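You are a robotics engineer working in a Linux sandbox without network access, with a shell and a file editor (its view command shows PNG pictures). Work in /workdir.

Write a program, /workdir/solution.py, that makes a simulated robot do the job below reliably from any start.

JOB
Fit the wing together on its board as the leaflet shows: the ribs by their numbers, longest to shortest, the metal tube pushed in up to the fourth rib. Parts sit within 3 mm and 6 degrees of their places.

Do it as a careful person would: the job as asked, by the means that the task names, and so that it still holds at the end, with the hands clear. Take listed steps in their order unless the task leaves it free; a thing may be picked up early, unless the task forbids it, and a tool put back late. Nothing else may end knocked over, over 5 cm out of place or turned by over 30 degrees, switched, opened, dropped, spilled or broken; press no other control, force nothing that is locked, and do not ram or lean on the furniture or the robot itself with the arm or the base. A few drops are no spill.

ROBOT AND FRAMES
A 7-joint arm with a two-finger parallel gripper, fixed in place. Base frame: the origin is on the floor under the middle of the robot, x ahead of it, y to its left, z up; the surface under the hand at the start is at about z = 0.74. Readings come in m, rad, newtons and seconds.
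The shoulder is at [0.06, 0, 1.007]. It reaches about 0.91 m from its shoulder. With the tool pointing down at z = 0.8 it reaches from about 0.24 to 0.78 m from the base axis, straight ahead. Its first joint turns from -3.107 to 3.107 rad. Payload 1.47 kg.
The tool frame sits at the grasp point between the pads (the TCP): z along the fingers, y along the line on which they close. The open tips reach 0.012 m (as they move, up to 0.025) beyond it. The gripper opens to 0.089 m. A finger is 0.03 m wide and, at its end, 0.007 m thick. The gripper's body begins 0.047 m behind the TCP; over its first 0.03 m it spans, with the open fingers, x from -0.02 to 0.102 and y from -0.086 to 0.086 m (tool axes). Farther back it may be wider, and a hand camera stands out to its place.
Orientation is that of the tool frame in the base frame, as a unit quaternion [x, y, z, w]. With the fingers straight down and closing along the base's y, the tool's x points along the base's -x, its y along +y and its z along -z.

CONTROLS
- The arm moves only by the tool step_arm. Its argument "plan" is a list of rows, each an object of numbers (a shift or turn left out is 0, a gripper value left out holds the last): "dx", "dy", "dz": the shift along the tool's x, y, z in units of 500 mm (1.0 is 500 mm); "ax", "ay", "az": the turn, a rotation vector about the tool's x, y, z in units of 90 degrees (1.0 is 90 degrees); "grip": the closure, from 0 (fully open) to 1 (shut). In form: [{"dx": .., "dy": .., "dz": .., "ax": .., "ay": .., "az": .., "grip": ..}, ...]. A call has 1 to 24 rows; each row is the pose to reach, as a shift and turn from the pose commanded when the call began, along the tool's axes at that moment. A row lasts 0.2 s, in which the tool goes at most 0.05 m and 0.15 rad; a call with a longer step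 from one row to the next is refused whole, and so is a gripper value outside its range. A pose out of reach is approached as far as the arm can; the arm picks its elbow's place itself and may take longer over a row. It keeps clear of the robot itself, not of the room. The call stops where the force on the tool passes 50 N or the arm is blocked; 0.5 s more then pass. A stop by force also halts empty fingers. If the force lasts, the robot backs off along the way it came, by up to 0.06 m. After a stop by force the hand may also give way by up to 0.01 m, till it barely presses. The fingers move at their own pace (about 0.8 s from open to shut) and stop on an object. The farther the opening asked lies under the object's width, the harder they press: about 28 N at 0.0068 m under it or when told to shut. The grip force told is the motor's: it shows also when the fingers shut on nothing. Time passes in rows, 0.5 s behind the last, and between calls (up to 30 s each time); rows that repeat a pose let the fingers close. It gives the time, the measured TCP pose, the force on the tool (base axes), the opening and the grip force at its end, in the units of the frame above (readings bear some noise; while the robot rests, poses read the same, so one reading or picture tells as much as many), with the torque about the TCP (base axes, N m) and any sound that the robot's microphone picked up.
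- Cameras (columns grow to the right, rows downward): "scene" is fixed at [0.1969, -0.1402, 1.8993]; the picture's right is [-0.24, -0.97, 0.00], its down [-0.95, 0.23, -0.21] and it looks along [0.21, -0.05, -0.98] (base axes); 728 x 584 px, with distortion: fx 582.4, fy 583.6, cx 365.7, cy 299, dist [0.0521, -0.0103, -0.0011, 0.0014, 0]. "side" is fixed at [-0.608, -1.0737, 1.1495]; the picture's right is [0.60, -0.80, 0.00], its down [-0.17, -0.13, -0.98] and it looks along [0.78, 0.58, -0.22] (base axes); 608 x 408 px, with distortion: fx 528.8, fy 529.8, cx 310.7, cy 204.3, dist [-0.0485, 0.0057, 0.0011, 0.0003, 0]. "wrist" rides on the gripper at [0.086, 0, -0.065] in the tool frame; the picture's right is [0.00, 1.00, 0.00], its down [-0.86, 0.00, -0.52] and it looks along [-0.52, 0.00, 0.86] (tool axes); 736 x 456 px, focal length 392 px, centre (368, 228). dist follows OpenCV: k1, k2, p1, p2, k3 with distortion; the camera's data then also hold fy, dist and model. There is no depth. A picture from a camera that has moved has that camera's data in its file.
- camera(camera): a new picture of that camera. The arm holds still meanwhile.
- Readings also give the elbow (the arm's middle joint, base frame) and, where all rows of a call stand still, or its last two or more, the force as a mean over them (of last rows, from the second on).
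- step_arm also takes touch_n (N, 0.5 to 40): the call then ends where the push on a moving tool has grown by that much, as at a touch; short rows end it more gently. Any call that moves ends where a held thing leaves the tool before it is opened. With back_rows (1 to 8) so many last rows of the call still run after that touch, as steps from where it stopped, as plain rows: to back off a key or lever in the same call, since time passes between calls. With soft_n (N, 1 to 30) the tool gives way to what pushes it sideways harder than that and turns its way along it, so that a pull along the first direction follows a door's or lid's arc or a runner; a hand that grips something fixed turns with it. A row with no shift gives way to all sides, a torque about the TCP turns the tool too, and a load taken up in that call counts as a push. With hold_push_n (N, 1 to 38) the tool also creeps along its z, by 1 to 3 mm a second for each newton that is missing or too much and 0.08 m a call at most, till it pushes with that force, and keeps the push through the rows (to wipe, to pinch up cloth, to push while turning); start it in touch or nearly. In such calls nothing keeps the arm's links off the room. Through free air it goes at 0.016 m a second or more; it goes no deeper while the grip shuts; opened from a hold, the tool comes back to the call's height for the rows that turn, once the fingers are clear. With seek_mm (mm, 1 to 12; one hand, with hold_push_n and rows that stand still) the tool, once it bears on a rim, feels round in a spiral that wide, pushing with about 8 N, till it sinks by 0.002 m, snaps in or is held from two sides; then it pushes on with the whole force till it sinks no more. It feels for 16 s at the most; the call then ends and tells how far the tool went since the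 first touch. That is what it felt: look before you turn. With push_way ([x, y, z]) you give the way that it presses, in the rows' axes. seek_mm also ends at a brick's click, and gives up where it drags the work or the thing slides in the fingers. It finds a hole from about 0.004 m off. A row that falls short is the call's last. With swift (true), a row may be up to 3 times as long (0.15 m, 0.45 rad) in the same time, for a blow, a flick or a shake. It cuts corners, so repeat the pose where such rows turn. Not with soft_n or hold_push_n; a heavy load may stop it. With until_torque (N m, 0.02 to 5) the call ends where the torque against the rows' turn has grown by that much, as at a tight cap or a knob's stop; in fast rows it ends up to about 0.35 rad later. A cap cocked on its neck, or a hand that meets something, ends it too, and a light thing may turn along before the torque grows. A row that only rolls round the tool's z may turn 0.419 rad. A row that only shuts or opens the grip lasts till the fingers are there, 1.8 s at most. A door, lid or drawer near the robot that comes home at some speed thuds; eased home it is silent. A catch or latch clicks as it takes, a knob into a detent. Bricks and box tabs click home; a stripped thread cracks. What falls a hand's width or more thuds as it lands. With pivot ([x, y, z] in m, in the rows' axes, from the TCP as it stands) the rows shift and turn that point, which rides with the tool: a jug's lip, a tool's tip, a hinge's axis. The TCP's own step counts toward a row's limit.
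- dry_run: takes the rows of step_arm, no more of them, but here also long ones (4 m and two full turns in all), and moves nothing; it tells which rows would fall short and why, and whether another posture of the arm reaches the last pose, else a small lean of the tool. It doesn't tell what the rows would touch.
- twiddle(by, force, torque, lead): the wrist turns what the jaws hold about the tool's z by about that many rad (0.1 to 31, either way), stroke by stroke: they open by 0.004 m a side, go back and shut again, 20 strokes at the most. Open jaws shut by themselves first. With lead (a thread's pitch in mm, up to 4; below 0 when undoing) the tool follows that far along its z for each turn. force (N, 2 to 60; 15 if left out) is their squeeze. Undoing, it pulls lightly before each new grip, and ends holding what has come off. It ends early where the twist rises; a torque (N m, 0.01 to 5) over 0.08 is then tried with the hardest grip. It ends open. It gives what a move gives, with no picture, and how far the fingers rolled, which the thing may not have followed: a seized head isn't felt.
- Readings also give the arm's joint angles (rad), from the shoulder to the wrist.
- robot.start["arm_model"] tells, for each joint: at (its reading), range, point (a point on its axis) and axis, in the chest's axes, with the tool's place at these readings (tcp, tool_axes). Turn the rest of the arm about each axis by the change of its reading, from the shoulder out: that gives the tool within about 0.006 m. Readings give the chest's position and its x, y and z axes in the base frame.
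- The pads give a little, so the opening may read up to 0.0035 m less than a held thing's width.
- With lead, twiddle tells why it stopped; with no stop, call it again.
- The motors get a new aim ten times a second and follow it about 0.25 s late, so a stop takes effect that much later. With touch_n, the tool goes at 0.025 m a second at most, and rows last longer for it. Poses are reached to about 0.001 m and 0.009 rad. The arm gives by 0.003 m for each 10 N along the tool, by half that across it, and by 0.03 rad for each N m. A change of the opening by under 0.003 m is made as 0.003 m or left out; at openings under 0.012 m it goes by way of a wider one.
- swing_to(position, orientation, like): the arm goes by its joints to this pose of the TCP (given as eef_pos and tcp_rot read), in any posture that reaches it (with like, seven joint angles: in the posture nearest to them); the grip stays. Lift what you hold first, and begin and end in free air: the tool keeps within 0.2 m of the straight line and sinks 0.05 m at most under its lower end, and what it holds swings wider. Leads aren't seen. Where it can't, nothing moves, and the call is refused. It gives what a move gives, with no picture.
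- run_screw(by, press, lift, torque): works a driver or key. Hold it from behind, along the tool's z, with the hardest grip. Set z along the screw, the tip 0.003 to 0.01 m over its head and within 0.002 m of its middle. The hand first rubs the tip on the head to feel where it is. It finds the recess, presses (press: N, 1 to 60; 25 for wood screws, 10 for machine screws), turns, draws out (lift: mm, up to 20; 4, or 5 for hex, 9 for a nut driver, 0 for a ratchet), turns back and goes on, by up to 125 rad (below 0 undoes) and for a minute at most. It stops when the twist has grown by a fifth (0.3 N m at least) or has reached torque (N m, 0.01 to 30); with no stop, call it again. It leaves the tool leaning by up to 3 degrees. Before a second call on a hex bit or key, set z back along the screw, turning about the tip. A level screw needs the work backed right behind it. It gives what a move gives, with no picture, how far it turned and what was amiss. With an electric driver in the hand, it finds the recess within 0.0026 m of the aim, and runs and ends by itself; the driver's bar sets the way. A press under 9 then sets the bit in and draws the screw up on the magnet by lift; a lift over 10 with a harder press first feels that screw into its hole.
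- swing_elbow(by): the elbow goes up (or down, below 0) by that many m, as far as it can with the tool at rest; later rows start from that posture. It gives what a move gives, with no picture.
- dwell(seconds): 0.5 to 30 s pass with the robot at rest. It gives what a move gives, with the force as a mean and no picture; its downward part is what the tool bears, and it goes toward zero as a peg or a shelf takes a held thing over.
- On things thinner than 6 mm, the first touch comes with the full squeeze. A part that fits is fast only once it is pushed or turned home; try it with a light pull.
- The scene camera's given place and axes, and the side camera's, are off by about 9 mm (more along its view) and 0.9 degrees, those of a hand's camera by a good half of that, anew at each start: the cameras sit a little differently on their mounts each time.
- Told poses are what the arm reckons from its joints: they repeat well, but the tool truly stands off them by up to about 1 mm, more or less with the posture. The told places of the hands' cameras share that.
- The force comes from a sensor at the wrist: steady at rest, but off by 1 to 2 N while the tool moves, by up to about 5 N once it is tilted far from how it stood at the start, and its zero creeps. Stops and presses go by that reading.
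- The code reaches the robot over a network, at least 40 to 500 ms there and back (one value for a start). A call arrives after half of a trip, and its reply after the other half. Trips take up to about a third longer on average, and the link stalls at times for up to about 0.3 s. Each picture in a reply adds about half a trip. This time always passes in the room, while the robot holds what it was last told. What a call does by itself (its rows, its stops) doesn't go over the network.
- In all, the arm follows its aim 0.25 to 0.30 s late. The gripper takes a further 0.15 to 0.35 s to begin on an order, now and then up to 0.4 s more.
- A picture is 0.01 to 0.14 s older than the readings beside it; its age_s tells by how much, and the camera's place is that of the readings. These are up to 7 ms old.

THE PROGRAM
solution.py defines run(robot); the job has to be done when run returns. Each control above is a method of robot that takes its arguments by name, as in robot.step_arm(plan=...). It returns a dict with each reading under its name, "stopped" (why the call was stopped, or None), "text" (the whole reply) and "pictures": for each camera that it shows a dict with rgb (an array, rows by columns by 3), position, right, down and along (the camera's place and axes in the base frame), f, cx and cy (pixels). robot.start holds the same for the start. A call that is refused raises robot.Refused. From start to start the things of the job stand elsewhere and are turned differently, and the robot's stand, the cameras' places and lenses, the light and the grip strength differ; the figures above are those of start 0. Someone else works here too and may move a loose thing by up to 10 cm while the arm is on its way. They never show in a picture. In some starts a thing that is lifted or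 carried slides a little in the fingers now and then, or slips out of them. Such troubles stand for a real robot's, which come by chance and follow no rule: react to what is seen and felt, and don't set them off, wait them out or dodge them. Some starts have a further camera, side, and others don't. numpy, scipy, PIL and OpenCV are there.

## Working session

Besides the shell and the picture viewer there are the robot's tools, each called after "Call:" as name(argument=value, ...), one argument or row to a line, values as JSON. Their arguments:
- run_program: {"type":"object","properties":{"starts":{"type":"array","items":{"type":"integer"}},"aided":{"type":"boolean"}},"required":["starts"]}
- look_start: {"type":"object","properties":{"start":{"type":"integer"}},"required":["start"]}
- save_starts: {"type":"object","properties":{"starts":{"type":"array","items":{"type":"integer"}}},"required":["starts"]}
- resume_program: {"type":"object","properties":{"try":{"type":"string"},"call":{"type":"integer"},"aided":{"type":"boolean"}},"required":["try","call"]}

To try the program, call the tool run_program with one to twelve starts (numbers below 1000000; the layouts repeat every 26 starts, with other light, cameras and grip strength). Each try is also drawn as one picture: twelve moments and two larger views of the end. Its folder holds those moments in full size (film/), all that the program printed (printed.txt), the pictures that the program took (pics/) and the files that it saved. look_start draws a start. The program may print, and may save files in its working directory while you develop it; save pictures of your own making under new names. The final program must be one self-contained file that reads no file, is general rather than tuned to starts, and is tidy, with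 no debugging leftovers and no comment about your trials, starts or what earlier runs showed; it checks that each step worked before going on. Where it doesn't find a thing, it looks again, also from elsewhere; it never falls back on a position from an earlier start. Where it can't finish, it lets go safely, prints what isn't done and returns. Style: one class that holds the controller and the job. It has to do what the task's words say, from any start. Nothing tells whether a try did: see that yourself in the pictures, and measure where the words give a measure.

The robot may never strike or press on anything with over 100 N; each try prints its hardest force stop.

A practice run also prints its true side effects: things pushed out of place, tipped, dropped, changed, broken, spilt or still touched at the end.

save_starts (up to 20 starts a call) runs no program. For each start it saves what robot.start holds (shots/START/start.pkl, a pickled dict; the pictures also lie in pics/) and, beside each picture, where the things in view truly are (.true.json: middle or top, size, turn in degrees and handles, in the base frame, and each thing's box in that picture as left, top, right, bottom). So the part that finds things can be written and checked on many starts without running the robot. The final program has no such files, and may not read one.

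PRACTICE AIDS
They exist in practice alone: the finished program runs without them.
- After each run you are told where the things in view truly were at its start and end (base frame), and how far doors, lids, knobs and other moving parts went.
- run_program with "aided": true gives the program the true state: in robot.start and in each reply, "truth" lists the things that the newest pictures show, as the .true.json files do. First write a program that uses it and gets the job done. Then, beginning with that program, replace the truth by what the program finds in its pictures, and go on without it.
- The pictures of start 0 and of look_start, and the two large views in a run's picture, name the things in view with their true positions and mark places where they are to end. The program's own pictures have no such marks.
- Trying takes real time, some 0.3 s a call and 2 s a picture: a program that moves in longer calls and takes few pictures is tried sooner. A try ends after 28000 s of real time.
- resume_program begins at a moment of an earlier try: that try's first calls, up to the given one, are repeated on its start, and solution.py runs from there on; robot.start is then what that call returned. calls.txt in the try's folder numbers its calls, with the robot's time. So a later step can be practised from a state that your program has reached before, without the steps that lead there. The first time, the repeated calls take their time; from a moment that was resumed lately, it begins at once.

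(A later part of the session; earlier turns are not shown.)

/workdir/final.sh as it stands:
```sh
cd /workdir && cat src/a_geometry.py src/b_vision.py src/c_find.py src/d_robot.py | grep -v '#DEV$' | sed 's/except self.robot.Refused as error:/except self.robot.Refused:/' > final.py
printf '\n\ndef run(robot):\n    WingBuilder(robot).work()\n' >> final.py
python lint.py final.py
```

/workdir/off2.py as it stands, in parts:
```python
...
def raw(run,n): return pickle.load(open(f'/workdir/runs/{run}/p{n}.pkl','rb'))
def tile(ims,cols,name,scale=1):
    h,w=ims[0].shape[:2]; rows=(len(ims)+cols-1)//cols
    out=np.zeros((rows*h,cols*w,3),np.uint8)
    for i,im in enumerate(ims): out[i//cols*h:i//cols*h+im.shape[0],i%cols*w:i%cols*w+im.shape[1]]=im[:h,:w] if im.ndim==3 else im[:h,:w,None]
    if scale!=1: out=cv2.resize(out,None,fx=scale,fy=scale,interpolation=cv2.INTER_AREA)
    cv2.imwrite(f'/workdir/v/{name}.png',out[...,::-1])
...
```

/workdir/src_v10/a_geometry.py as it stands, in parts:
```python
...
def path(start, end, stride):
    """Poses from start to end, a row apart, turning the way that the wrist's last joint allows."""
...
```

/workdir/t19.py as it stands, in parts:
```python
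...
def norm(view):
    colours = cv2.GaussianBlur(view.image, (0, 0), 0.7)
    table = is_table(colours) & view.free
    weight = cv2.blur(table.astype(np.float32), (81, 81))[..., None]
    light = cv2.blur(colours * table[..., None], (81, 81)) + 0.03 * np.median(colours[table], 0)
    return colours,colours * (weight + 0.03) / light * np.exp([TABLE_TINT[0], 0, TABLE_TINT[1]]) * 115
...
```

Call:
run_program(
  starts=[124,125,134,135,136,137,138,139,140,141,142,143],
)

```text
start 124: the program ran to its end; ended at 1068 s after 729 calls; force stops 0; side effects: none; picture: runs/038_start124/film.png
truly, at the start (base frame, m): main spar middle [0.496, 0.46, 0.747], turned 137.0 degrees; rear spar middle [0.827, 0.07, 0.746], turned 40.0 degrees; leading edge middle [0.624, 0.136, 0.759], turned 42.0 degrees; trailing edge middle [0.651, 0.106, 0.756], turned 42.0 degrees; carbon spar middle [0.603, 0.16, 0.756], turned 42.0 degrees; joiner tube middle [0.678, 0.076, 0.756], turned 42.0 degrees; plywood rib middle [0.109, 0.693, 0.757], turned -34.0 degrees; plywood rib middle [0.174, 0.65, 0.757], turned -34.0 degrees; plywood rib middle [0.066, 0.721, 0.756], turned -34.0 degrees; plywood rib middle [0.217, 0.621, 0.756], turned -34.0 degrees; plywood rib middle [0.131, 0.678, 0.756], turned -34.0 degrees; plywood rib middle [0.088, 0.707, 0.755], turned -34.0 degrees; plywood rib middle [0.196, 0.635, 0.755], turned -34.0 degrees; plywood rib middle [0.153, 0.664, 0.754], turned -34.0 degrees; wing tip block middle [0.068, 0.53, 0.748], turned -160.0 degrees; rib rack middle [0.142, 0.671, 0.745], turned -34.0 degrees
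truly, at the end (base frame, m): main spar middle [0.397, 0.402, 0.767], turned -45.0 degrees; rear spar middle [0.349, 0.354, 0.766], turned -42.0 degrees; leading edge middle [0.426, 0.433, 0.767], turned -47.0 degrees; trailing edge middle [0.318, 0.324, 0.764], turned -39.0 degrees; carbon spar middle [0.411, 0.416, 0.777], turned -45.0 degrees; joiner tube middle [0.301, 0.461, 0.772], turned -45.0 degrees; plywood rib middle [0.263, 0.487, 0.773], turned -45.0 degrees; plywood rib middle [0.295, 0.456, 0.773], turned -45.0 degrees; plywood rib middle [0.327, 0.426, 0.772], turned -45.0 degrees; plywood rib middle [0.359, 0.396, 0.772], turned -45.0 degrees; plywood rib middle [0.391, 0.366, 0.772], turned -45.0 degrees; plywood rib middle [0.423, 0.336, 0.771], turned -45.0 degrees; plywood rib middle [0.455, 0.305, 0.771], turned -45.0 degrees; plywood rib middle [0.487, 0.275, 0.77], turned -45.0 degrees; wing tip block middle [0.5, 0.263, 0.768], turned -45.0 degrees; building board middle [0.371, 0.371, 0.753], turned -45.0 degrees
rib 4: it slipped out of the fingers
rib 4: the fingers did not get round it
rib 4: it slipped out of the fingers
rib 4: it lay against something and is drawn away
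rib 5: it is no longer where it was seen
The wing is assembled.

start 125: the program ran to its end; ended at 896 s after 535 calls; force stops 0; side effects: none; picture: runs/038_start125/film.png
truly, at the start (base frame, m): main spar middle [0.633, 0.126, 0.759], turned 40.0 degrees; rear spar middle [0.654, 0.102, 0.758], turned 40.0 degrees; leading edge middle [0.832, -0.061, 0.747], turned -115.0 degrees; trailing edge middle [0.719, 0.022, 0.756], turned 40.0 degrees; carbon spar middle [0.673, 0.077, 0.756], turned 40.0 degrees; joiner tube middle [0.745, -0.009, 0.756], turned 40.0 degrees; plywood rib middle [0.185, 0.653, 0.757], turned -49.0 degrees; plywood rib middle [0.235, 0.594, 0.757], turned -49.0 degrees; plywood rib middle [0.151, 0.692, 0.756], turned -49.0 degrees; plywood rib middle [0.269, 0.554, 0.756], turned -49.0 degrees; plywood rib middle [0.201, 0.633, 0.756], turned -49.0 degrees; plywood rib middle [0.168, 0.673, 0.755], turned -49.0 degrees; plywood rib middle [0.252, 0.574, 0.755], turned -49.0 degrees; plywood rib middle [0.218, 0.613, 0.754], turned -49.0 degrees; wing tip block middle [0.155, 0.438, 0.748], turned 158.0 degrees; rib rack middle [0.21, 0.623, 0.745], turned -49.0 degrees
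truly, at the end (base frame, m): main spar middle [0.468, 0.331, 0.767], turned -45.0 degrees; rear spar middle [0.42, 0.284, 0.766], turned -42.0 degrees; leading edge middle [0.496, 0.363, 0.767], turned -47.0 degrees; trailing edge middle [0.388, 0.254, 0.764], turned -39.0 degrees; carbon spar middle [0.481, 0.347, 0.777], turned -45.0 degrees; joiner tube middle [0.371, 0.389, 0.772], turned -45.0 degrees; plywood rib middle [0.333, 0.416, 0.773], turned -45.0 degrees; plywood rib middle [0.365, 0.386, 0.773], turned -45.0 degrees; plywood rib middle [0.397, 0.356, 0.772], turned -45.0 degrees; plywood rib middle [0.43, 0.325, 0.772], turned -45.0 degrees; plywood rib middle [0.462, 0.296, 0.772], turned -45.0 degrees; plywood rib middle [0.494, 0.266, 0.771], turned -45.0 degrees; plywood rib middle [0.526, 0.235, 0.771], turned -45.0 degrees; plywood rib middle [0.558, 0.205, 0.77], turned -45.0 degrees; wing tip block middle [0.57, 0.193, 0.768], turned -45.0 degrees; building board middle [0.442, 0.301, 0.753], turned -45.0 degrees
The wing is assembled.

start 134: the program ran to its end; ended at 1049 s after 656 calls; force stops 0; side effects: none; picture: runs/038_start134/film.png
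truly, at the start (base frame, m): main spar middle [0.661, 0.213, 0.759], turned 48.0 degrees; rear spar middle [0.685, 0.192, 0.758], turned 48.0 degrees; leading edge middle [0.731, 0.149, 0.759], turned 48.0 degrees; trailing edge middle [0.761, 0.123, 0.756], turned 48.0 degrees; carbon spar middle [0.707, 0.17, 0.756], turned 48.0 degrees; joiner tube middle [0.792, 0.096, 0.756], turned 48.0 degrees; plywood rib middle [0.17, 0.645, 0.757], turned -28.0 degrees; plywood rib middle [0.239, 0.608, 0.757], turned -28.0 degrees; plywood rib middle [0.124, 0.67, 0.756], turned -28.0 degrees; plywood rib middle [0.285, 0.584, 0.756], turned -28.0 degrees; plywood rib middle [0.193, 0.633, 0.756], turned -28.0 degrees; plywood rib middle [0.147, 0.658, 0.755], turned -28.0 degrees; plywood rib middle [0.262, 0.596, 0.755], turned -28.0 degrees; plywood rib middle [0.216, 0.621, 0.754], turned -28.0 degrees; wing tip block middle [0.02, 0.763, 0.748], turned 153.0 degrees; rib rack middle [0.205, 0.627, 0.745], turned -28.0 degrees
truly, at the end (base frame, m): main spar middle [0.432, 0.366, 0.767], turned -45.0 degrees; rear spar middle [0.384, 0.319, 0.766], turned -42.0 degrees; leading edge middle [0.462, 0.398, 0.767], turned -47.0 degrees; trailing edge middle [0.354, 0.289, 0.764], turned -39.0 degrees; carbon spar middle [0.446, 0.381, 0.777], turned -45.0 degrees; joiner tube middle [0.335, 0.425, 0.772], turned -45.0 degrees; plywood rib middle [0.297, 0.451, 0.773], turned -45.0 degrees; plywood rib middle [0.329, 0.421, 0.773], turned -45.0 degrees; plywood rib middle [0.361, 0.391, 0.772], turned -45.0 degrees; plywood rib middle [0.394, 0.361, 0.772], turned -45.0 degrees; plywood rib middle [0.426, 0.331, 0.772], turned -45.0 degrees; plywood rib middle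 [0.458, 0.301, 0.771], turned -45.0 degrees; plywood rib middle [0.49, 0.27, 0.771], turned -45.0 degrees; plywood rib middle [0.522, 0.24, 0.77], turned -45.0 degrees; wing tip block middle [0.535, 0.228, 0.768], turned -46.0 degrees; building board middle [0.406, 0.336, 0.753], turned -45.0 degrees
rib 4: it slipped out of the fingers
tip block: it slipped out of the fingers
The wing is assembled.

start 135: the program ran to its end; ended at 837 s after 537 calls; force stops 0; side effects: none; picture: runs/038_start135/film.png
truly, at the start (base frame, m): main spar middle [0.686, 0.154, 0.759], turned 48.0 degrees; rear spar middle [0.759, 0.173, 0.758], turned 48.0 degrees; leading edge middle [0.756, 0.09, 0.759], turned 48.0 degrees; trailing edge middle [0.786, 0.063, 0.756], turned 48.0 degrees; carbon spar middle [0.732, 0.111, 0.756], turned 48.0 degrees; joiner tube middle [0.816, 0.036, 0.756], turned 48.0 degrees; plywood rib middle [0.224, 0.66, 0.757], turned -63.0 degrees; plywood rib middle [0.259, 0.59, 0.757], turned -63.0 degrees; plywood rib middle [0.2, 0.707, 0.756], turned -63.0 degrees; plywood rib middle [0.282, 0.544, 0.756], turned -63.0 degrees; plywood rib middle [0.235, 0.637, 0.756], turned -63.0 degrees; plywood rib middle [0.212, 0.683, 0.755], turned -63.0 degrees; plywood rib middle [0.27, 0.567, 0.755], turned -63.0 degrees; plywood rib middle [0.247, 0.614, 0.754], turned -63.0 degrees; wing tip block middle [0.199, 0.39, 0.748], turned -136.0 degrees; building board middle [0.477, 0.336, 0.753], turned -45.0 degrees
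truly, at the end (base frame, m): main spar middle [0.503, 0.367, 0.767], turned -45.0 degrees; rear spar middle [0.455, 0.319, 0.766], turned -42.0 degrees; leading edge middle [0.533, 0.398, 0.767], turned -47.0 degrees; trailing edge middle [0.424, 0.289, 0.764], turned -39.0 degrees; carbon spar middle [0.517, 0.382, 0.777], turned -45.0 degrees; joiner tube middle [0.406, 0.426, 0.772], turned -45.0 degrees; plywood rib middle [0.368, 0.452, 0.773], turned -45.0 degrees; plywood rib middle [0.4, 0.422, 0.773], turned -45.0 degrees; plywood rib middle [0.433, 0.392, 0.772], turned -45.0 degrees; plywood rib middle [0.465, 0.361, 0.772], turned -45.0 degrees; plywood rib middle [0.497, 0.331, 0.772], turned -44.0 degrees; plywood rib middle [0.529, 0.301, 0.771], turned -45.0 degrees; plywood rib middle [0.561, 0.271, 0.771], turned -45.0 degrees; plywood rib middle [0.593, 0.241, 0.77], turned -45.0 degrees; wing tip block middle [0.605, 0.228, 0.768], turned -45.0 degrees; building board middle [0.477, 0.336, 0.753], turned -45.0 degrees
The wing is assembled.

start 136: the program ran to its end; ended at 953 s after 519 calls; force stops 0; side effects: none; picture: runs/038_start136/film.png
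truly, at the start (base frame, m): main spar middle [0.5, -0.25, 0.759], turned -2.0 degrees; rear spar middle [0.499, -0.282, 0.758], turned -2.0 degrees; leading edge middle [0.495, -0.345, 0.759], turned -2.0 degrees; trailing edge middle [0.494, -0.385, 0.756], turned -2.0 degrees; carbon spar middle [0.497, -0.313, 0.756], turned -2.0 degrees; joiner tube middle [0.493, -0.426, 0.756], turned -2.0 degrees; plywood rib middle [0.445, 0.392, 0.757], turned -111.0 degrees; plywood rib middle [0.417, 0.319, 0.757], turned -111.0 degrees; plywood rib middle [0.463, 0.441, 0.756], turned -111.0 degrees; plywood rib middle [0.398, 0.271, 0.756], turned -111.0 degrees; plywood rib middle [0.435, 0.368, 0.756], turned -111.0 degrees; plywood rib middle [0.454, 0.416, 0.755], turned -111.0 degrees; plywood rib middle [0.408, 0.295, 0.755], turned -111.0 degrees; plywood rib middle [0.426, 0.343, 0.754], turned -111.0 degrees; wing tip block middle [0.489, 0.568, 0.748], turned 84.0 degrees; building board middle [0.425, 0.0, 0.753], turned -90.0 degrees
truly, at the end (base frame, m): main spar middle [0.465, 0.003, 0.767], turned -90.0 degrees; rear spar middle [0.397, 0.003, 0.766], turned -87.0 degrees; leading edge middle [0.508, 0.005, 0.767], turned -92.0 degrees; trailing edge middle [0.355, 0.005, 0.764], turned -84.0 degrees; carbon spar middle [0.485, 0.004, 0.777], turned -90.0 degrees; joiner tube middle [0.438, 0.113, 0.772], turned -90.0 degrees; plywood rib middle [0.429, 0.158, 0.773], turned -90.0 degrees; plywood rib middle [0.431, 0.114, 0.773], turned -90.0 degrees; plywood rib middle [0.432, 0.07, 0.772], turned -90.0 degrees; plywood rib middle [0.434, 0.026, 0.772], turned -90.0 degrees; plywood rib middle [0.435, -0.018, 0.772], turned -90.0 degrees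; plywood rib middle [0.436, -0.062, 0.771], turned -90.0 degrees; plywood rib middle [0.438, -0.106, 0.771], turned -90.0 degrees; plywood rib middle [0.439, -0.15, 0.77], turned -90.0 degrees; wing tip block middle [0.439, -0.167, 0.768], turned -90.0 degrees; building board middle [0.425, 0.0, 0.753], turned -90.0 degrees
The wing is assembled.

start 137: the program ran to its end; ended at 985 s after 658 calls; force stops 0; side effects: none; picture: runs/038_start137/film.png
truly, at the start (base frame, m): main spar middle [0.641, 0.243, 0.747], turned 43.0 degrees; rear spar middle [0.597, 0.113, 0.758], turned 47.0 degrees; leading edge middle [0.643, 0.07, 0.759], turned 47.0 degrees; trailing edge middle [0.672, 0.043, 0.756], turned 47.0 degrees; carbon spar middle [0.619, 0.092, 0.756], turned 47.0 degrees; joiner tube middle [0.702, 0.015, 0.756], turned 47.0 degrees; plywood rib middle [0.106, 0.657, 0.757], turned -39.0 degrees; plywood rib middle [0.166, 0.608, 0.757], turned -39.0 degrees; plywood rib middle [0.066, 0.69, 0.756], turned -39.0 degrees; plywood rib middle [0.207, 0.575, 0.756], turned -39.0 degrees; plywood rib middle [0.126, 0.64, 0.756], turned -39.0 degrees; plywood rib middle [0.086, 0.673, 0.755], turned -39.0 degrees; plywood rib middle [0.187, 0.591, 0.755], turned -39.0 degrees; plywood rib middle [0.146, 0.624, 0.754], turned -39.0 degrees; wing tip block middle [-0.073, 0.636, 0.748], turned 42.0 degrees; building board middle [0.336, 0.336, 0.753], turned -45.0 degrees
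truly, at the end (base frame, m): main spar middle [0.362, 0.367, 0.767], turned -45.0 degrees; rear spar middle [0.314, 0.319, 0.766], turned -42.0 degrees; leading edge middle [0.39, 0.398, 0.767], turned -47.0 degrees; trailing edge middle [0.282, 0.289, 0.764], turned -39.0 degrees; carbon spar middle [0.374, 0.382, 0.777], turned -45.0 degrees; joiner tube middle [0.265, 0.425, 0.772], turned -45.0 degrees; plywood rib middle [0.227, 0.451, 0.773], turned -45.0 degrees; plywood rib middle [0.259, 0.421, 0.773], turned -45.0 degrees; plywood rib middle [0.291, 0.391, 0.772], turned -45.0 degrees; plywood rib middle [0.323, 0.36, 0.772], turned -45.0 degrees; plywood rib middle [0.355, 0.331, 0.772], turned -45.0 degrees; plywood rib middle [0.387, 0.3, 0.771], turned -45.0 degrees; plywood rib middle [0.419, 0.27, 0.771], turned -45.0 degrees; plywood rib middle [0.451, 0.24, 0.77], turned -45.0 degrees; wing tip block middle [0.464, 0.228, 0.768], turned -45.0 degrees; building board middle [0.336, 0.336, 0.753], turned -45.0 degrees
trailing edge: it slipped out of the fingers
trailing edge: it had fallen over and is laid down again
rib 2: it slipped out of the fingers
The wing is assembled.

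start 138: the program ran to its end; ended at 737 s after 517 calls; force stops 0; side effects: none; picture: runs/038_start138/film.png
truly, at the start (base frame, m): main spar middle [0.604, 0.241, 0.755], turned -132.0 degrees; rear spar middle [0.725, -0.025, 0.746], turned 50.0 degrees; leading edge middle [0.658, 0.128, 0.759], turned 44.0 degrees; trailing edge middle [0.686, 0.1, 0.756], turned 44.0 degrees; carbon spar middle [0.636, 0.151, 0.756], turned 44.0 degrees; joiner tube middle [0.715, 0.071, 0.756], turned 44.0 degrees; plywood rib middle [0.108, 0.712, 0.757], turned -70.0 degrees; plywood rib middle [0.135, 0.639, 0.757], turned -70.0 degrees; plywood rib middle [0.09, 0.761, 0.756], turned -70.0 degrees; plywood rib middle [0.153, 0.59, 0.756], turned -70.0 degrees; plywood rib middle [0.117, 0.688, 0.756], turned -70.0 degrees; plywood rib middle [0.099, 0.737, 0.755], turned -70.0 degrees; plywood rib middle [0.144, 0.615, 0.755], turned -70.0 degrees; plywood rib middle [0.126, 0.663, 0.754], turned -70.0 degrees; wing tip block middle [0.014, 0.537, 0.748], turned -169.0 degrees
truly, at the end (base frame, m): main spar middle [0.362, 0.367, 0.767], turned -45.0 degrees; rear spar middle [0.314, 0.319, 0.766], turned -42.0 degrees; leading edge middle [0.391, 0.399, 0.767], turned -47.0 degrees; trailing edge middle [0.282, 0.29, 0.764], turned -39.0 degrees; carbon spar middle [0.375, 0.381, 0.777], turned -45.0 degrees; joiner tube middle [0.265, 0.425, 0.772], turned -45.0 degrees; plywood rib middle [0.227, 0.451, 0.773], turned -45.0 degrees; plywood rib middle [0.259, 0.421, 0.773], turned -45.0 degrees; plywood rib middle [0.291, 0.391, 0.772], turned -45.0 degrees; plywood rib middle [0.323, 0.361, 0.772], turned -45.0 degrees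; plywood rib middle [0.355, 0.331, 0.772], turned -45.0 degrees; plywood rib middle [0.387, 0.3, 0.771], turned -45.0 degrees; plywood rib middle [0.419, 0.27, 0.771], turned -45.0 degrees; plywood rib middle [0.451, 0.24, 0.77], turned -45.0 degrees; wing tip block middle [0.464, 0.228, 0.768], turned -45.0 degrees; building board middle [0.336, 0.336, 0.753], turned -45.0 degrees
The wing is assembled.

start 139: the program ran to its end; ended at 1399 s after 956 calls; force stops 0; side effects: none; picture: runs/038_start139/film.png
truly, at the start (base frame, m): main spar middle [0.545, 0.236, 0.759], turned 46.0 degrees; rear spar middle [0.568, 0.214, 0.758], turned 46.0 degrees; leading edge middle [0.612, 0.17, 0.759], turned 46.0 degrees; trailing edge middle [0.641, 0.142, 0.756], turned 46.0 degrees; carbon spar middle [0.589, 0.192, 0.756], turned 46.0 degrees; joiner tube middle [0.67, 0.113, 0.756], turned 46.0 degrees; plywood rib middle [0.061, 0.722, 0.757], turned -55.0 degrees; plywood rib middle [0.106, 0.658, 0.757], turned -55.0 degrees; plywood rib middle [0.03, 0.765, 0.756], turned -55.0 degrees; plywood rib middle [0.136, 0.616, 0.756], turned -55.0 degrees; plywood rib middle [0.076, 0.701, 0.756], turned -55.0 degrees; plywood rib middle [0.045, 0.743, 0.755], turned -55.0 degrees; plywood rib middle [0.121, 0.637, 0.755], turned -55.0 degrees; plywood rib middle [0.091, 0.68, 0.754], turned -55.0 degrees; wing tip block middle [0.038, 0.538, 0.748], turned -123.0 degrees; strip rest middle [0.607, 0.175, 0.748], turned -44.0 degrees
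truly, at the end (base frame, m): main spar middle [0.362, 0.437, 0.767], turned -45.0 degrees; rear spar middle [0.314, 0.39, 0.766], turned -42.0 degrees; leading edge middle [0.391, 0.469, 0.767], turned -47.0 degrees; trailing edge middle [0.282, 0.361, 0.764], turned -39.0 degrees; carbon spar middle [0.375, 0.452, 0.777], turned -45.0 degrees; joiner tube middle [0.265, 0.496, 0.772], turned -45.0 degrees; plywood rib middle [0.227, 0.522, 0.773], turned -45.0 degrees; plywood rib middle [0.259, 0.492, 0.773], turned -45.0 degrees; plywood rib middle [0.291, 0.461, 0.772], turned -45.0 degrees; plywood rib middle [0.323, 0.431, 0.772], turned -45.0 degrees; plywood rib middle [0.355, 0.401, 0.772], turned -45.0 degrees; plywood rib middle [0.387, 0.371, 0.771], turned -45.0 degrees; plywood rib middle [0.419, 0.341, 0.771], turned -45.0 degrees; plywood rib middle [0.451, 0.311, 0.77], turned -45.0 degrees; wing tip block middle [0.464, 0.299, 0.768], turned -45.0 degrees; building board middle [0.336, 0.407, 0.753], turned -45.0 degrees
rear spar: it slipped out of the fingers
rear spar: it had fallen over and is laid down again
rib 2: it slipped out of the fingers
rib 2: the fingers did not get round it
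rib 2: the fingers did not get round it
rib 2: it had fallen over and is laid down again
rib 3: it slipped out of the fingers
rib 3: it does not sit in its place
rib 4: it slipped out of the fingers
rib 4: it had fallen over and is laid down again
The wing is assembled.

start 140: the program ran to its end; ended at 806 s after 551 calls; force stops 0; side effects: none; picture: runs/038_start140/film.png
truly, at the start (base frame, m): main spar middle [0.437, -0.406, 0.759], turned 0.0 degrees; rear spar middle [0.437, -0.438, 0.758], turned 0.0 degrees; leading edge middle [0.49, -0.66, 0.747], turned 167.0 degrees; trailing edge middle [0.436, -0.541, 0.756], turned 0.0 degrees; carbon spar middle [0.436, -0.469, 0.756], turned 0.0 degrees; joiner tube middle [0.435, -0.582, 0.756], turned 0.0 degrees; plywood rib middle [0.409, 0.288, 0.757], turned -87.0 degrees; plywood rib middle [0.413, 0.21, 0.757], turned -87.0 degrees; plywood rib middle [0.406, 0.34, 0.756], turned -87.0 degrees; plywood rib middle [0.416, 0.158, 0.756], turned -87.0 degrees; plywood rib middle [0.41, 0.262, 0.756], turned -87.0 degrees; plywood rib middle [0.407, 0.314, 0.755], turned -87.0 degrees; plywood rib middle [0.414, 0.184, 0.755], turned -87.0 degrees; plywood rib middle [0.411, 0.236, 0.754], turned -87.0 degrees; wing tip block middle [0.541, 0.339, 0.748], turned -13.0 degrees; building board middle [0.425, -0.15, 0.753], turned -90.0 degrees
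truly, at the end (base frame, m): main spar middle [0.465, -0.147, 0.767], turned -90.0 degrees; rear spar middle [0.397, -0.147, 0.766], turned -87.0 degrees; leading edge middle [0.508, -0.145, 0.767], turned -92.0 degrees; trailing edge middle [0.354, -0.145, 0.764], turned -84.0 degrees; carbon spar middle [0.485, -0.144, 0.777], turned -90.0 degrees; joiner tube middle [0.438, -0.037, 0.772], turned -90.0 degrees; plywood rib middle [0.43, 0.008, 0.773], turned -90.0 degrees; plywood rib middle [0.431, -0.036, 0.773], turned -90.0 degrees; plywood rib middle [0.432, -0.08, 0.772], turned -90.0 degrees; plywood rib middle [0.433, -0.124, 0.772], turned -90.0 degrees; plywood rib middle [0.435, -0.168, 0.772], turned -90.0 degrees; plywood rib middle [0.436, -0.212, 0.771], turned -90.0 degrees; plywood rib middle [0.437, -0.256, 0.771], turned -90.0 degrees; plywood rib middle [0.438, -0.3, 0.77], turned -90.0 degrees; wing tip block middle [0.438, -0.317, 0.768], turned -90.0 degrees; building board middle [0.425, -0.15, 0.753], turned -90.0 degrees
The wing is assembled.

start 141: the program ran to its end; ended at 1028 s after 561 calls; force stops 0; side effects: none; picture: runs/038_start141/film.png
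truly, at the start (base frame, m): main spar middle [0.421, -0.297, 0.759], turned -1.0 degrees; rear spar middle [0.421, -0.329, 0.758], turned -1.0 degrees; leading edge middle [0.419, -0.392, 0.759], turned -1.0 degrees; trailing edge middle [0.418, -0.432, 0.756], turned -1.0 degrees; carbon spar middle [0.419, -0.36, 0.756], turned -1.0 degrees; joiner tube middle [0.418, -0.473, 0.756], turned -1.0 degrees; plywood rib middle [0.487, 0.345, 0.757], turned -97.0 degrees; plywood rib middle [0.477, 0.267, 0.757], turned -97.0 degrees; plywood rib middle [0.494, 0.396, 0.756], turned -97.0 degrees; plywood rib middle [0.471, 0.216, 0.756], turned -97.0 degrees; plywood rib middle [0.484, 0.319, 0.756], turned -97.0 degrees; plywood rib middle [0.491, 0.371, 0.755], turned -97.0 degrees; plywood rib middle [0.474, 0.242, 0.755], turned -97.0 degrees; plywood rib middle [0.481, 0.293, 0.754], turned -97.0 degrees; wing tip block middle [0.343, 0.327, 0.748], turned -8.0 degrees; building board middle [0.425, -0.05, 0.753], turned -90.0 degrees
truly, at the end (base frame, m): main spar middle [0.421, -0.297, 0.759], turned -1.0 degrees; rear spar middle [0.421, -0.329, 0.758], turned -1.0 degrees; leading edge middle [0.419, -0.392, 0.759], turned -1.0 degrees; trailing edge middle [0.418, -0.432, 0.756], turned -1.0 degrees; carbon spar middle [0.419, -0.36, 0.756], turned -1.0 degrees; joiner tube middle [0.418, -0.473, 0.756], turned -1.0 degrees; plywood rib middle [0.487, 0.345, 0.757], turned -97.0 degrees; plywood rib middle [0.477, 0.267, 0.757], turned -97.0 degrees; plywood rib middle [0.494, 0.396, 0.756], turned -97.0 degrees; plywood rib middle [0.471, 0.216, 0.756], turned -97.0 degrees; plywood rib middle [0.484, 0.319, 0.756], turned -97.0 degrees; plywood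 rib middle [0.491, 0.371, 0.755], turned -97.0 degrees; plywood rib middle [0.474, 0.242, 0.755], turned -97.0 degrees; plywood rib middle [0.481, 0.293, 0.754], turned -97.0 degrees; wing tip block middle [0.343, 0.327, 0.748], turned -8.0 degrees
main spar: the board is nowhere to be seen
main spar: the board is nowhere to be seen
main spar: the board is nowhere to be seen
main spar: the board is nowhere to be seen
main spar: the board is nowhere to be seen
main spar: the board is nowhere to be seen
main spar: the board is nowhere to be seen
main spar: the board is nowhere to be seen
main spar: the board is nowhere to be seen
main spar: the board is nowhere to be seen
main spar: the board is nowhere to be seen
main spar: the board is nowhere to be seen
main spar: the board is nowhere to be seen
main spar: the board is nowhere to be seen
Stopped: the main spar could not be fitted.
Not done: main spar, rear spar, leading edge, trailing edge, rib 1, rib 2, rib 3, rib 4, rib 5, rib 6, rib 7, rib 8, carbon spar, tip block, tube

start 142: the program ran to its end; ended at 1051 s after 702 calls; force stops 0; side effects: none; picture: runs/038_start142/film.png
truly, at the start (base frame, m): main spar middle [0.484, -0.355, 0.759], turned -1.0 degrees; rear spar middle [0.484, -0.387, 0.758], turned -1.0 degrees; leading edge middle [0.429, -0.636, 0.747], turned -22.0 degrees; trailing edge middle [0.482, -0.49, 0.756], turned -1.0 degrees; carbon spar middle [0.483, -0.418, 0.756], turned -1.0 degrees; joiner tube middle [0.481, -0.531, 0.756], turned -1.0 degrees; plywood rib middle [0.488, 0.317, 0.757], turned -60.0 degrees; plywood rib middle [0.527, 0.249, 0.757], turned -60.0 degrees; plywood rib middle [0.462, 0.362, 0.756], turned -60.0 degrees; plywood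 rib middle [0.552, 0.204, 0.756], turned -60.0 degrees; plywood rib middle [0.501, 0.294, 0.756], turned -60.0 degrees; plywood rib middle [0.475, 0.34, 0.755], turned -60.0 degrees; plywood rib middle [0.539, 0.227, 0.755], turned -60.0 degrees; plywood rib middle [0.514, 0.272, 0.754], turned -60.0 degrees; wing tip block middle [0.347, 0.197, 0.748], turned -144.0 degrees; building board middle [0.425, -0.1, 0.753], turned -90.0 degrees
truly, at the end (base frame, m): main spar middle [0.465, -0.097, 0.767], turned -90.0 degrees; rear spar middle [0.397, -0.097, 0.766], turned -87.0 degrees; leading edge middle [0.508, -0.096, 0.767], turned -92.0 degrees; trailing edge middle [0.354, -0.095, 0.764], turned -84.0 degrees; carbon spar middle [0.485, -0.096, 0.777], turned -90.0 degrees; joiner tube middle [0.438, 0.013, 0.772], turned -90.0 degrees; plywood rib middle [0.43, 0.058, 0.773], turned -90.0 degrees; plywood rib middle [0.431, 0.014, 0.773], turned -90.0 degrees; plywood rib middle [0.432, -0.03, 0.772], turned -90.0 degrees; plywood rib middle [0.434, -0.074, 0.772], turned -90.0 degrees; plywood rib middle [0.435, -0.118, 0.772], turned -90.0 degrees; plywood rib middle [0.436, -0.162, 0.771], turned -90.0 degrees; plywood rib middle [0.438, -0.206, 0.771], turned -90.0 degrees; plywood rib middle [0.439, -0.25, 0.77], turned -90.0 degrees; wing tip block middle [0.439, -0.267, 0.768], turned -90.0 degrees; building board middle [0.425, -0.1, 0.753], turned -90.0 degrees
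rib 5: it slipped out of the fingers
rib 5: it slipped out of the fingers
rib 8: it slipped out of the fingers
The wing is assembled.

start 143: the program ran to its end; ended at 809 s after 532 calls; force stops 0; side effects: none; picture: runs/038_start143/film.png
truly, at the start (base frame, m): main spar middle [0.727, 0.171, 0.759], turned 34.0 degrees; rear spar middle [0.744, 0.144, 0.758], turned 34.0 degrees; leading edge middle [0.778, 0.091, 0.759], turned 34.0 degrees; trailing edge middle [0.8, 0.058, 0.756], turned 34.0 degrees; carbon spar middle [0.761, 0.118, 0.756], turned 34.0 degrees; joiner tube middle [0.823, 0.024, 0.756], turned 34.0 degrees; plywood rib middle [0.253, 0.657, 0.757], turned -37.0 degrees; plywood rib middle [0.315, 0.611, 0.757], turned -37.0 degrees; plywood rib middle [0.211, 0.688, 0.756], turned -37.0 degrees; plywood rib middle [0.357, 0.58, 0.756], turned -37.0 degrees; plywood rib middle [0.274, 0.642, 0.756], turned -37.0 degrees; plywood rib middle [0.232, 0.673, 0.755], turned -37.0 degrees; plywood rib middle [0.336, 0.595, 0.755], turned -37.0 degrees; plywood rib middle [0.295, 0.626, 0.754], turned -37.0 degrees; wing tip block middle [0.159, 0.555, 0.748], turned 37.0 degrees; building board middle [0.442, 0.301, 0.753], turned -45.0 degrees
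truly, at the end (base frame, m): main spar middle [0.468, 0.331, 0.767], turned -45.0 degrees; rear spar middle [0.42, 0.284, 0.766], turned -42.0 degrees; leading edge middle [0.497, 0.363, 0.767], turned -47.0 degrees; trailing edge middle [0.388, 0.255, 0.764], turned -39.0 degrees; carbon spar middle [0.481, 0.346, 0.777], turned -45.0 degrees; joiner tube middle [0.371, 0.39, 0.772], turned -45.0 degrees; plywood rib middle [0.333, 0.416, 0.773], turned -45.0 degrees; plywood rib middle [0.365, 0.386, 0.773], turned -45.0 degrees; plywood rib middle [0.397, 0.356, 0.772], turned -45.0 degrees; plywood rib middle [0.43, 0.325, 0.772], turned -45.0 degrees; plywood rib middle [0.461, 0.295, 0.772], turned -45.0 degrees; plywood rib middle [0.493, 0.265, 0.771], turned -45.0 degrees; plywood rib middle [0.526, 0.235, 0.771], turned -45.0 degrees; plywood rib middle [0.558, 0.205, 0.77], turned -45.0 degrees; wing tip block middle [0.57, 0.193, 0.768], turned -45.0 degrees; building board middle [0.442, 0.301, 0.753], turned -45.0 degrees
The wing is assembled.
```

```bash
cd /workdir && python - <<'E'
from off2 import *
run='038_start141'
ims=[np.array(raw(run,n)['picture']['rgb']) for n in (1,2)]
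N=len(glob.glob(f'runs/{run}/p*.pkl')); print(N,[i.mean().round(1) for i in ims],[i.std().round(1) for i in ims])
for c in ('scene','side'):
    f=f'runs/{run}/pics/000_{c}.png'
    if os.path.exists(f): im=cv2.imread(f)[...,::-1]; print(c,im.mean().round(1),im.max()); ims.append(cv2.resize(im,(736,456)))
im=cv2.imread(f'runs/{run}/film/'+sorted(os.listdir(f'runs/{run}/film'))[3])[...,::-1]; print('film',im.mean()); ims.append(cv2.resize(im,(736,456)))
tile(ims,3,'a',0.6)
E
```

```text
112 [np.float64(4.6), np.float64(6.0)] [np.float64(2.1), np.float64(2.2)]
scene 5.3 9
side 9.1 15
film 4.726319010416667
```

View /workdir/v/a.png

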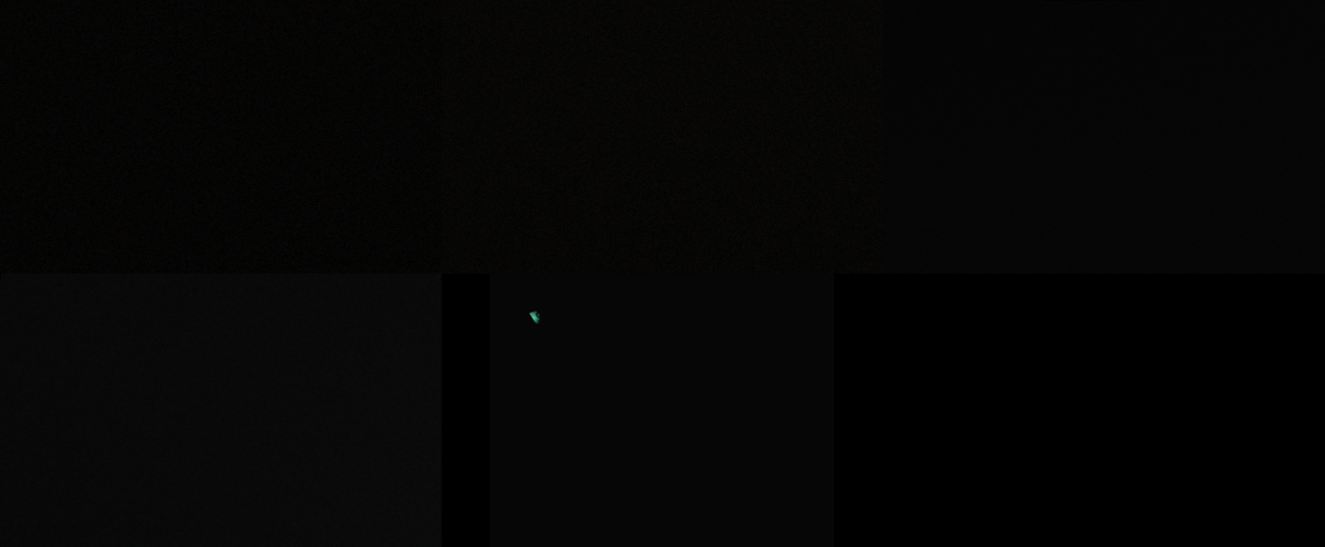

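```bash
cd /workdir && python - <<'E'
from off2 import *
for run in ['038_start141','036_start120','033_start105','033_start110']:
    out=[]
    for f in sorted(glob.glob(f'runs/{run}/film/*.png')):
        im=cv2.imread(f); m=im.max(2)>30; out.append((os.path.basename(f)[3:-4],int(m.sum()),np.argwhere(m).mean(0).round().tolist() if m.any() else ''))
    print(run,out)
    N=len(glob.glob(f'runs/{run}/p*.pkl')); L=[]
    for n in range(1,N+1):
        im=np.array(raw(run,n)['picture']['rgb']); k=int((im.max(2)>30).sum())
        if k: L.append((n,k))
    print('  wrist',N,L)
E
```

```text
038_start141 [('0s', 0, ''), ('37s', 173, [63.0, 135.0]), ('74s', 173, [63.0, 135.0]), ('125s', 173, [63.0, 135.0]), ('182s', 173, [63.0, 135.0]), ('258s', 173, [63.0, 135.0]), ('319s', 173, [63.0, 135.0]), ('445s', 173, [63.0, 135.0]), ('613s', 435, [254.0, 287.0]), ('761s', 173, [63.0, 135.0]), ('890s', 0, ''), ('1028s', 0, '')]
  wrist 112 []
036_start120 [('0s', 0, ''), ('46s', 0, ''), ('73s', 0, ''), ('120s', 0, ''), ('170s', 0, ''), ('211s', 0, ''), ('301s', 0, ''), ('376s', 0, ''), ('522s', 0, ''), ('717s', 0, ''), ('796s', 0, ''), ('902s', 0, '')]
  wrist 112 []
033_start105 [('0s', 0, ''), ('41s', 0, ''), ('66s', 0, ''), ('113s', 0, ''), ('162s', 0, ''), ('208s', 0, ''), ('289s', 86, [187.0, 296.0]), ('357s', 0, ''), ('499s', 0, ''), ('689s', 0, ''), ('764s', 254, [148.0, 244.0]), ('884s', 0, '')]
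  wrist 112 []
033_start110 [('0s', 0, ''), ('37s', 0, ''), ('67s', 0, ''), ('110s', 0, ''), ('161s', 0, ''), ('230s', 0, ''), ('286s', 0, ''), ('403s', 258, [307.0, 474.0]), ('558s', 0, ''), ('730s', 0, ''), ('811s', 0, ''), ('909s', 0, '')]
  wrist 112 [(22, 10), (27, 172), (54, 5), (58, 148), (62, 11), (70, 12), (78, 18), (96, 202), (99, 192), (102, 15), (110, 9)]
```

Call:
look_start(
  start=141,
)

```text
time_s: 0.0
eef_pos: [0.4461, 0.1228, 1.0203]
tcp_rot: [0.0, 1.0, 0.0, 0.0]
ft_force: [0.0, 0.0, 0.0]
moment: [0.0, 0.0, 0.0]
opening: 0.0888
grasp_force: 0.0
joint angles: [1.62, -0.607, -1.047, 2.114, -0.525, 1.391, -2.377]
elbow: [0.1121, -0.1431, 1.2631]
chest position: [0.0001, 0.0, 1.0071]
chest axes: [[1.0, -0.0004, 0.0], [0.0004, 1.0, 0.0], [0.0, 0.0, 1.0]]
pictures: runs/039_start141/pics/000_scene.png, runs/039_start141/pics/000_wrist.png, runs/039_start141/pics/000_side.png
```

```bash
cd /workdir && python - <<'E'
from off2 import *
ims=[]
def crop(im):
    m=im.max(2)>30; c=np.argwhere(m).mean(0).round().astype(int)
    p=np.pad(im,((60,60),(60,60),(0,0)))[c[0]:c[0]+120,c[1]:c[1]+120]
    return cv2.resize(np.clip(p*2.,0,255).astype(np.uint8),(360,360),interpolation=cv2.INTER_NEAREST)
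fs=sorted(glob.glob('runs/038_start141/film/*.png'))
ims+= [crop(cv2.imread(fs[k])[...,::-1]) for k in (1,8)]
ims+= [crop(np.array(raw('033_start110',n)['picture']['rgb'])) for n in (27,96)]
# mean of the pictures taken from the same pose, stretched
run='038_start141'; P=np.array([raw(run,n)['position'] for n in range(1,113)])
for ref in (2,3,7):
    same=[n for n in range(1,113) if np.linalg.norm(P[n-1]-P[ref-1])<3]
    m=np.mean([np.array(raw(run,n)['picture']['rgb']).astype(np.float32) for n in same],0); m=cv2.GaussianBlur(m,(0,0),5); m-=m.mean((0,1))
    print(ref,len(same),m.std().round(3),np.abs(m).max().round(2))
    ims.append(cv2.resize(np.clip(128+m*300,0,255).astype(np.uint8),(360,360)))
tile(ims,4,'a')
E
```

```text
2 14 0.175 0.62
3 14 0.175 0.6
7 14 0.174 0.6
```

View /workdir/v/a.png

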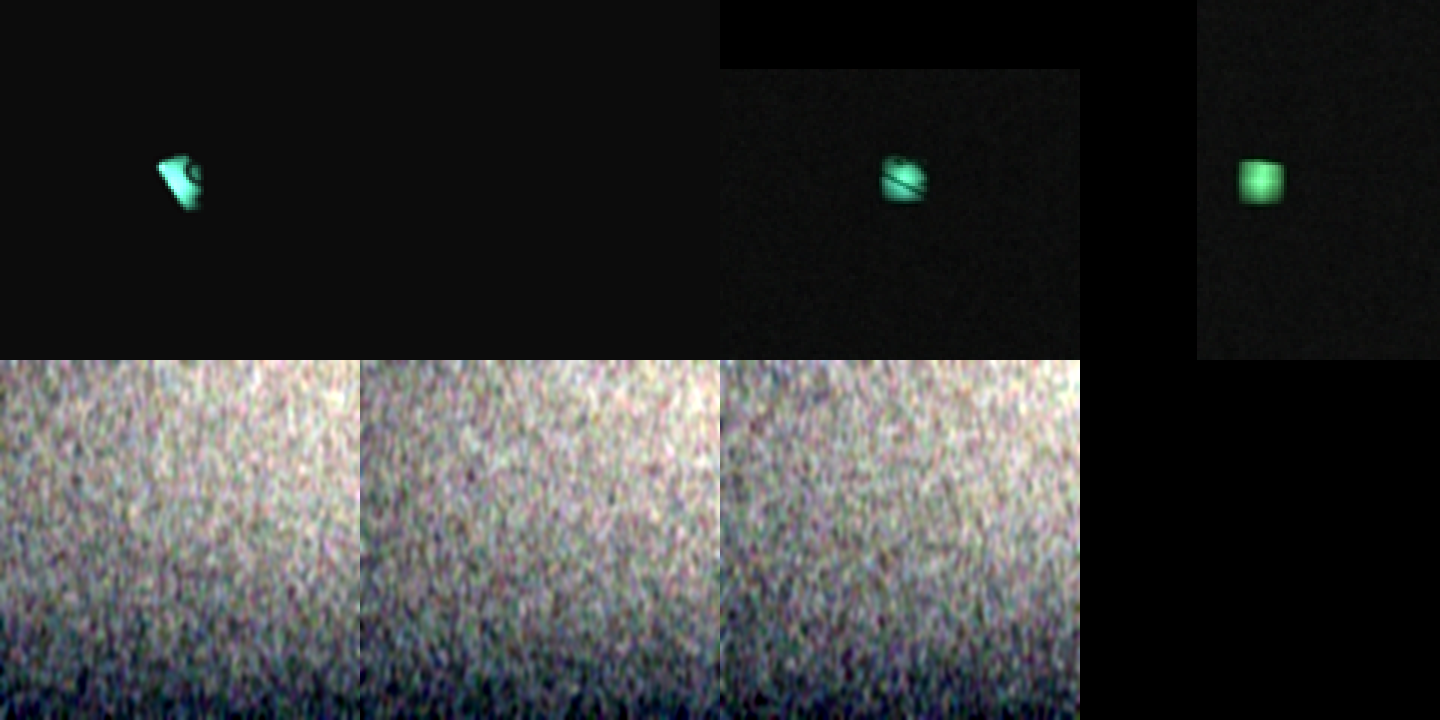

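```bash
cd /workdir && cp -r src src_v11 && sh final.sh | tail -8; cp final.py final_v11.py
```

```text
unused local x in lambda
unused local side in locate
unused local x in survey_rack
unused local pivot in lift
unused local point in shows_home
unused top ['run']
WingBuilder missing [] unused ['__init__', 'work']
long lines []
```

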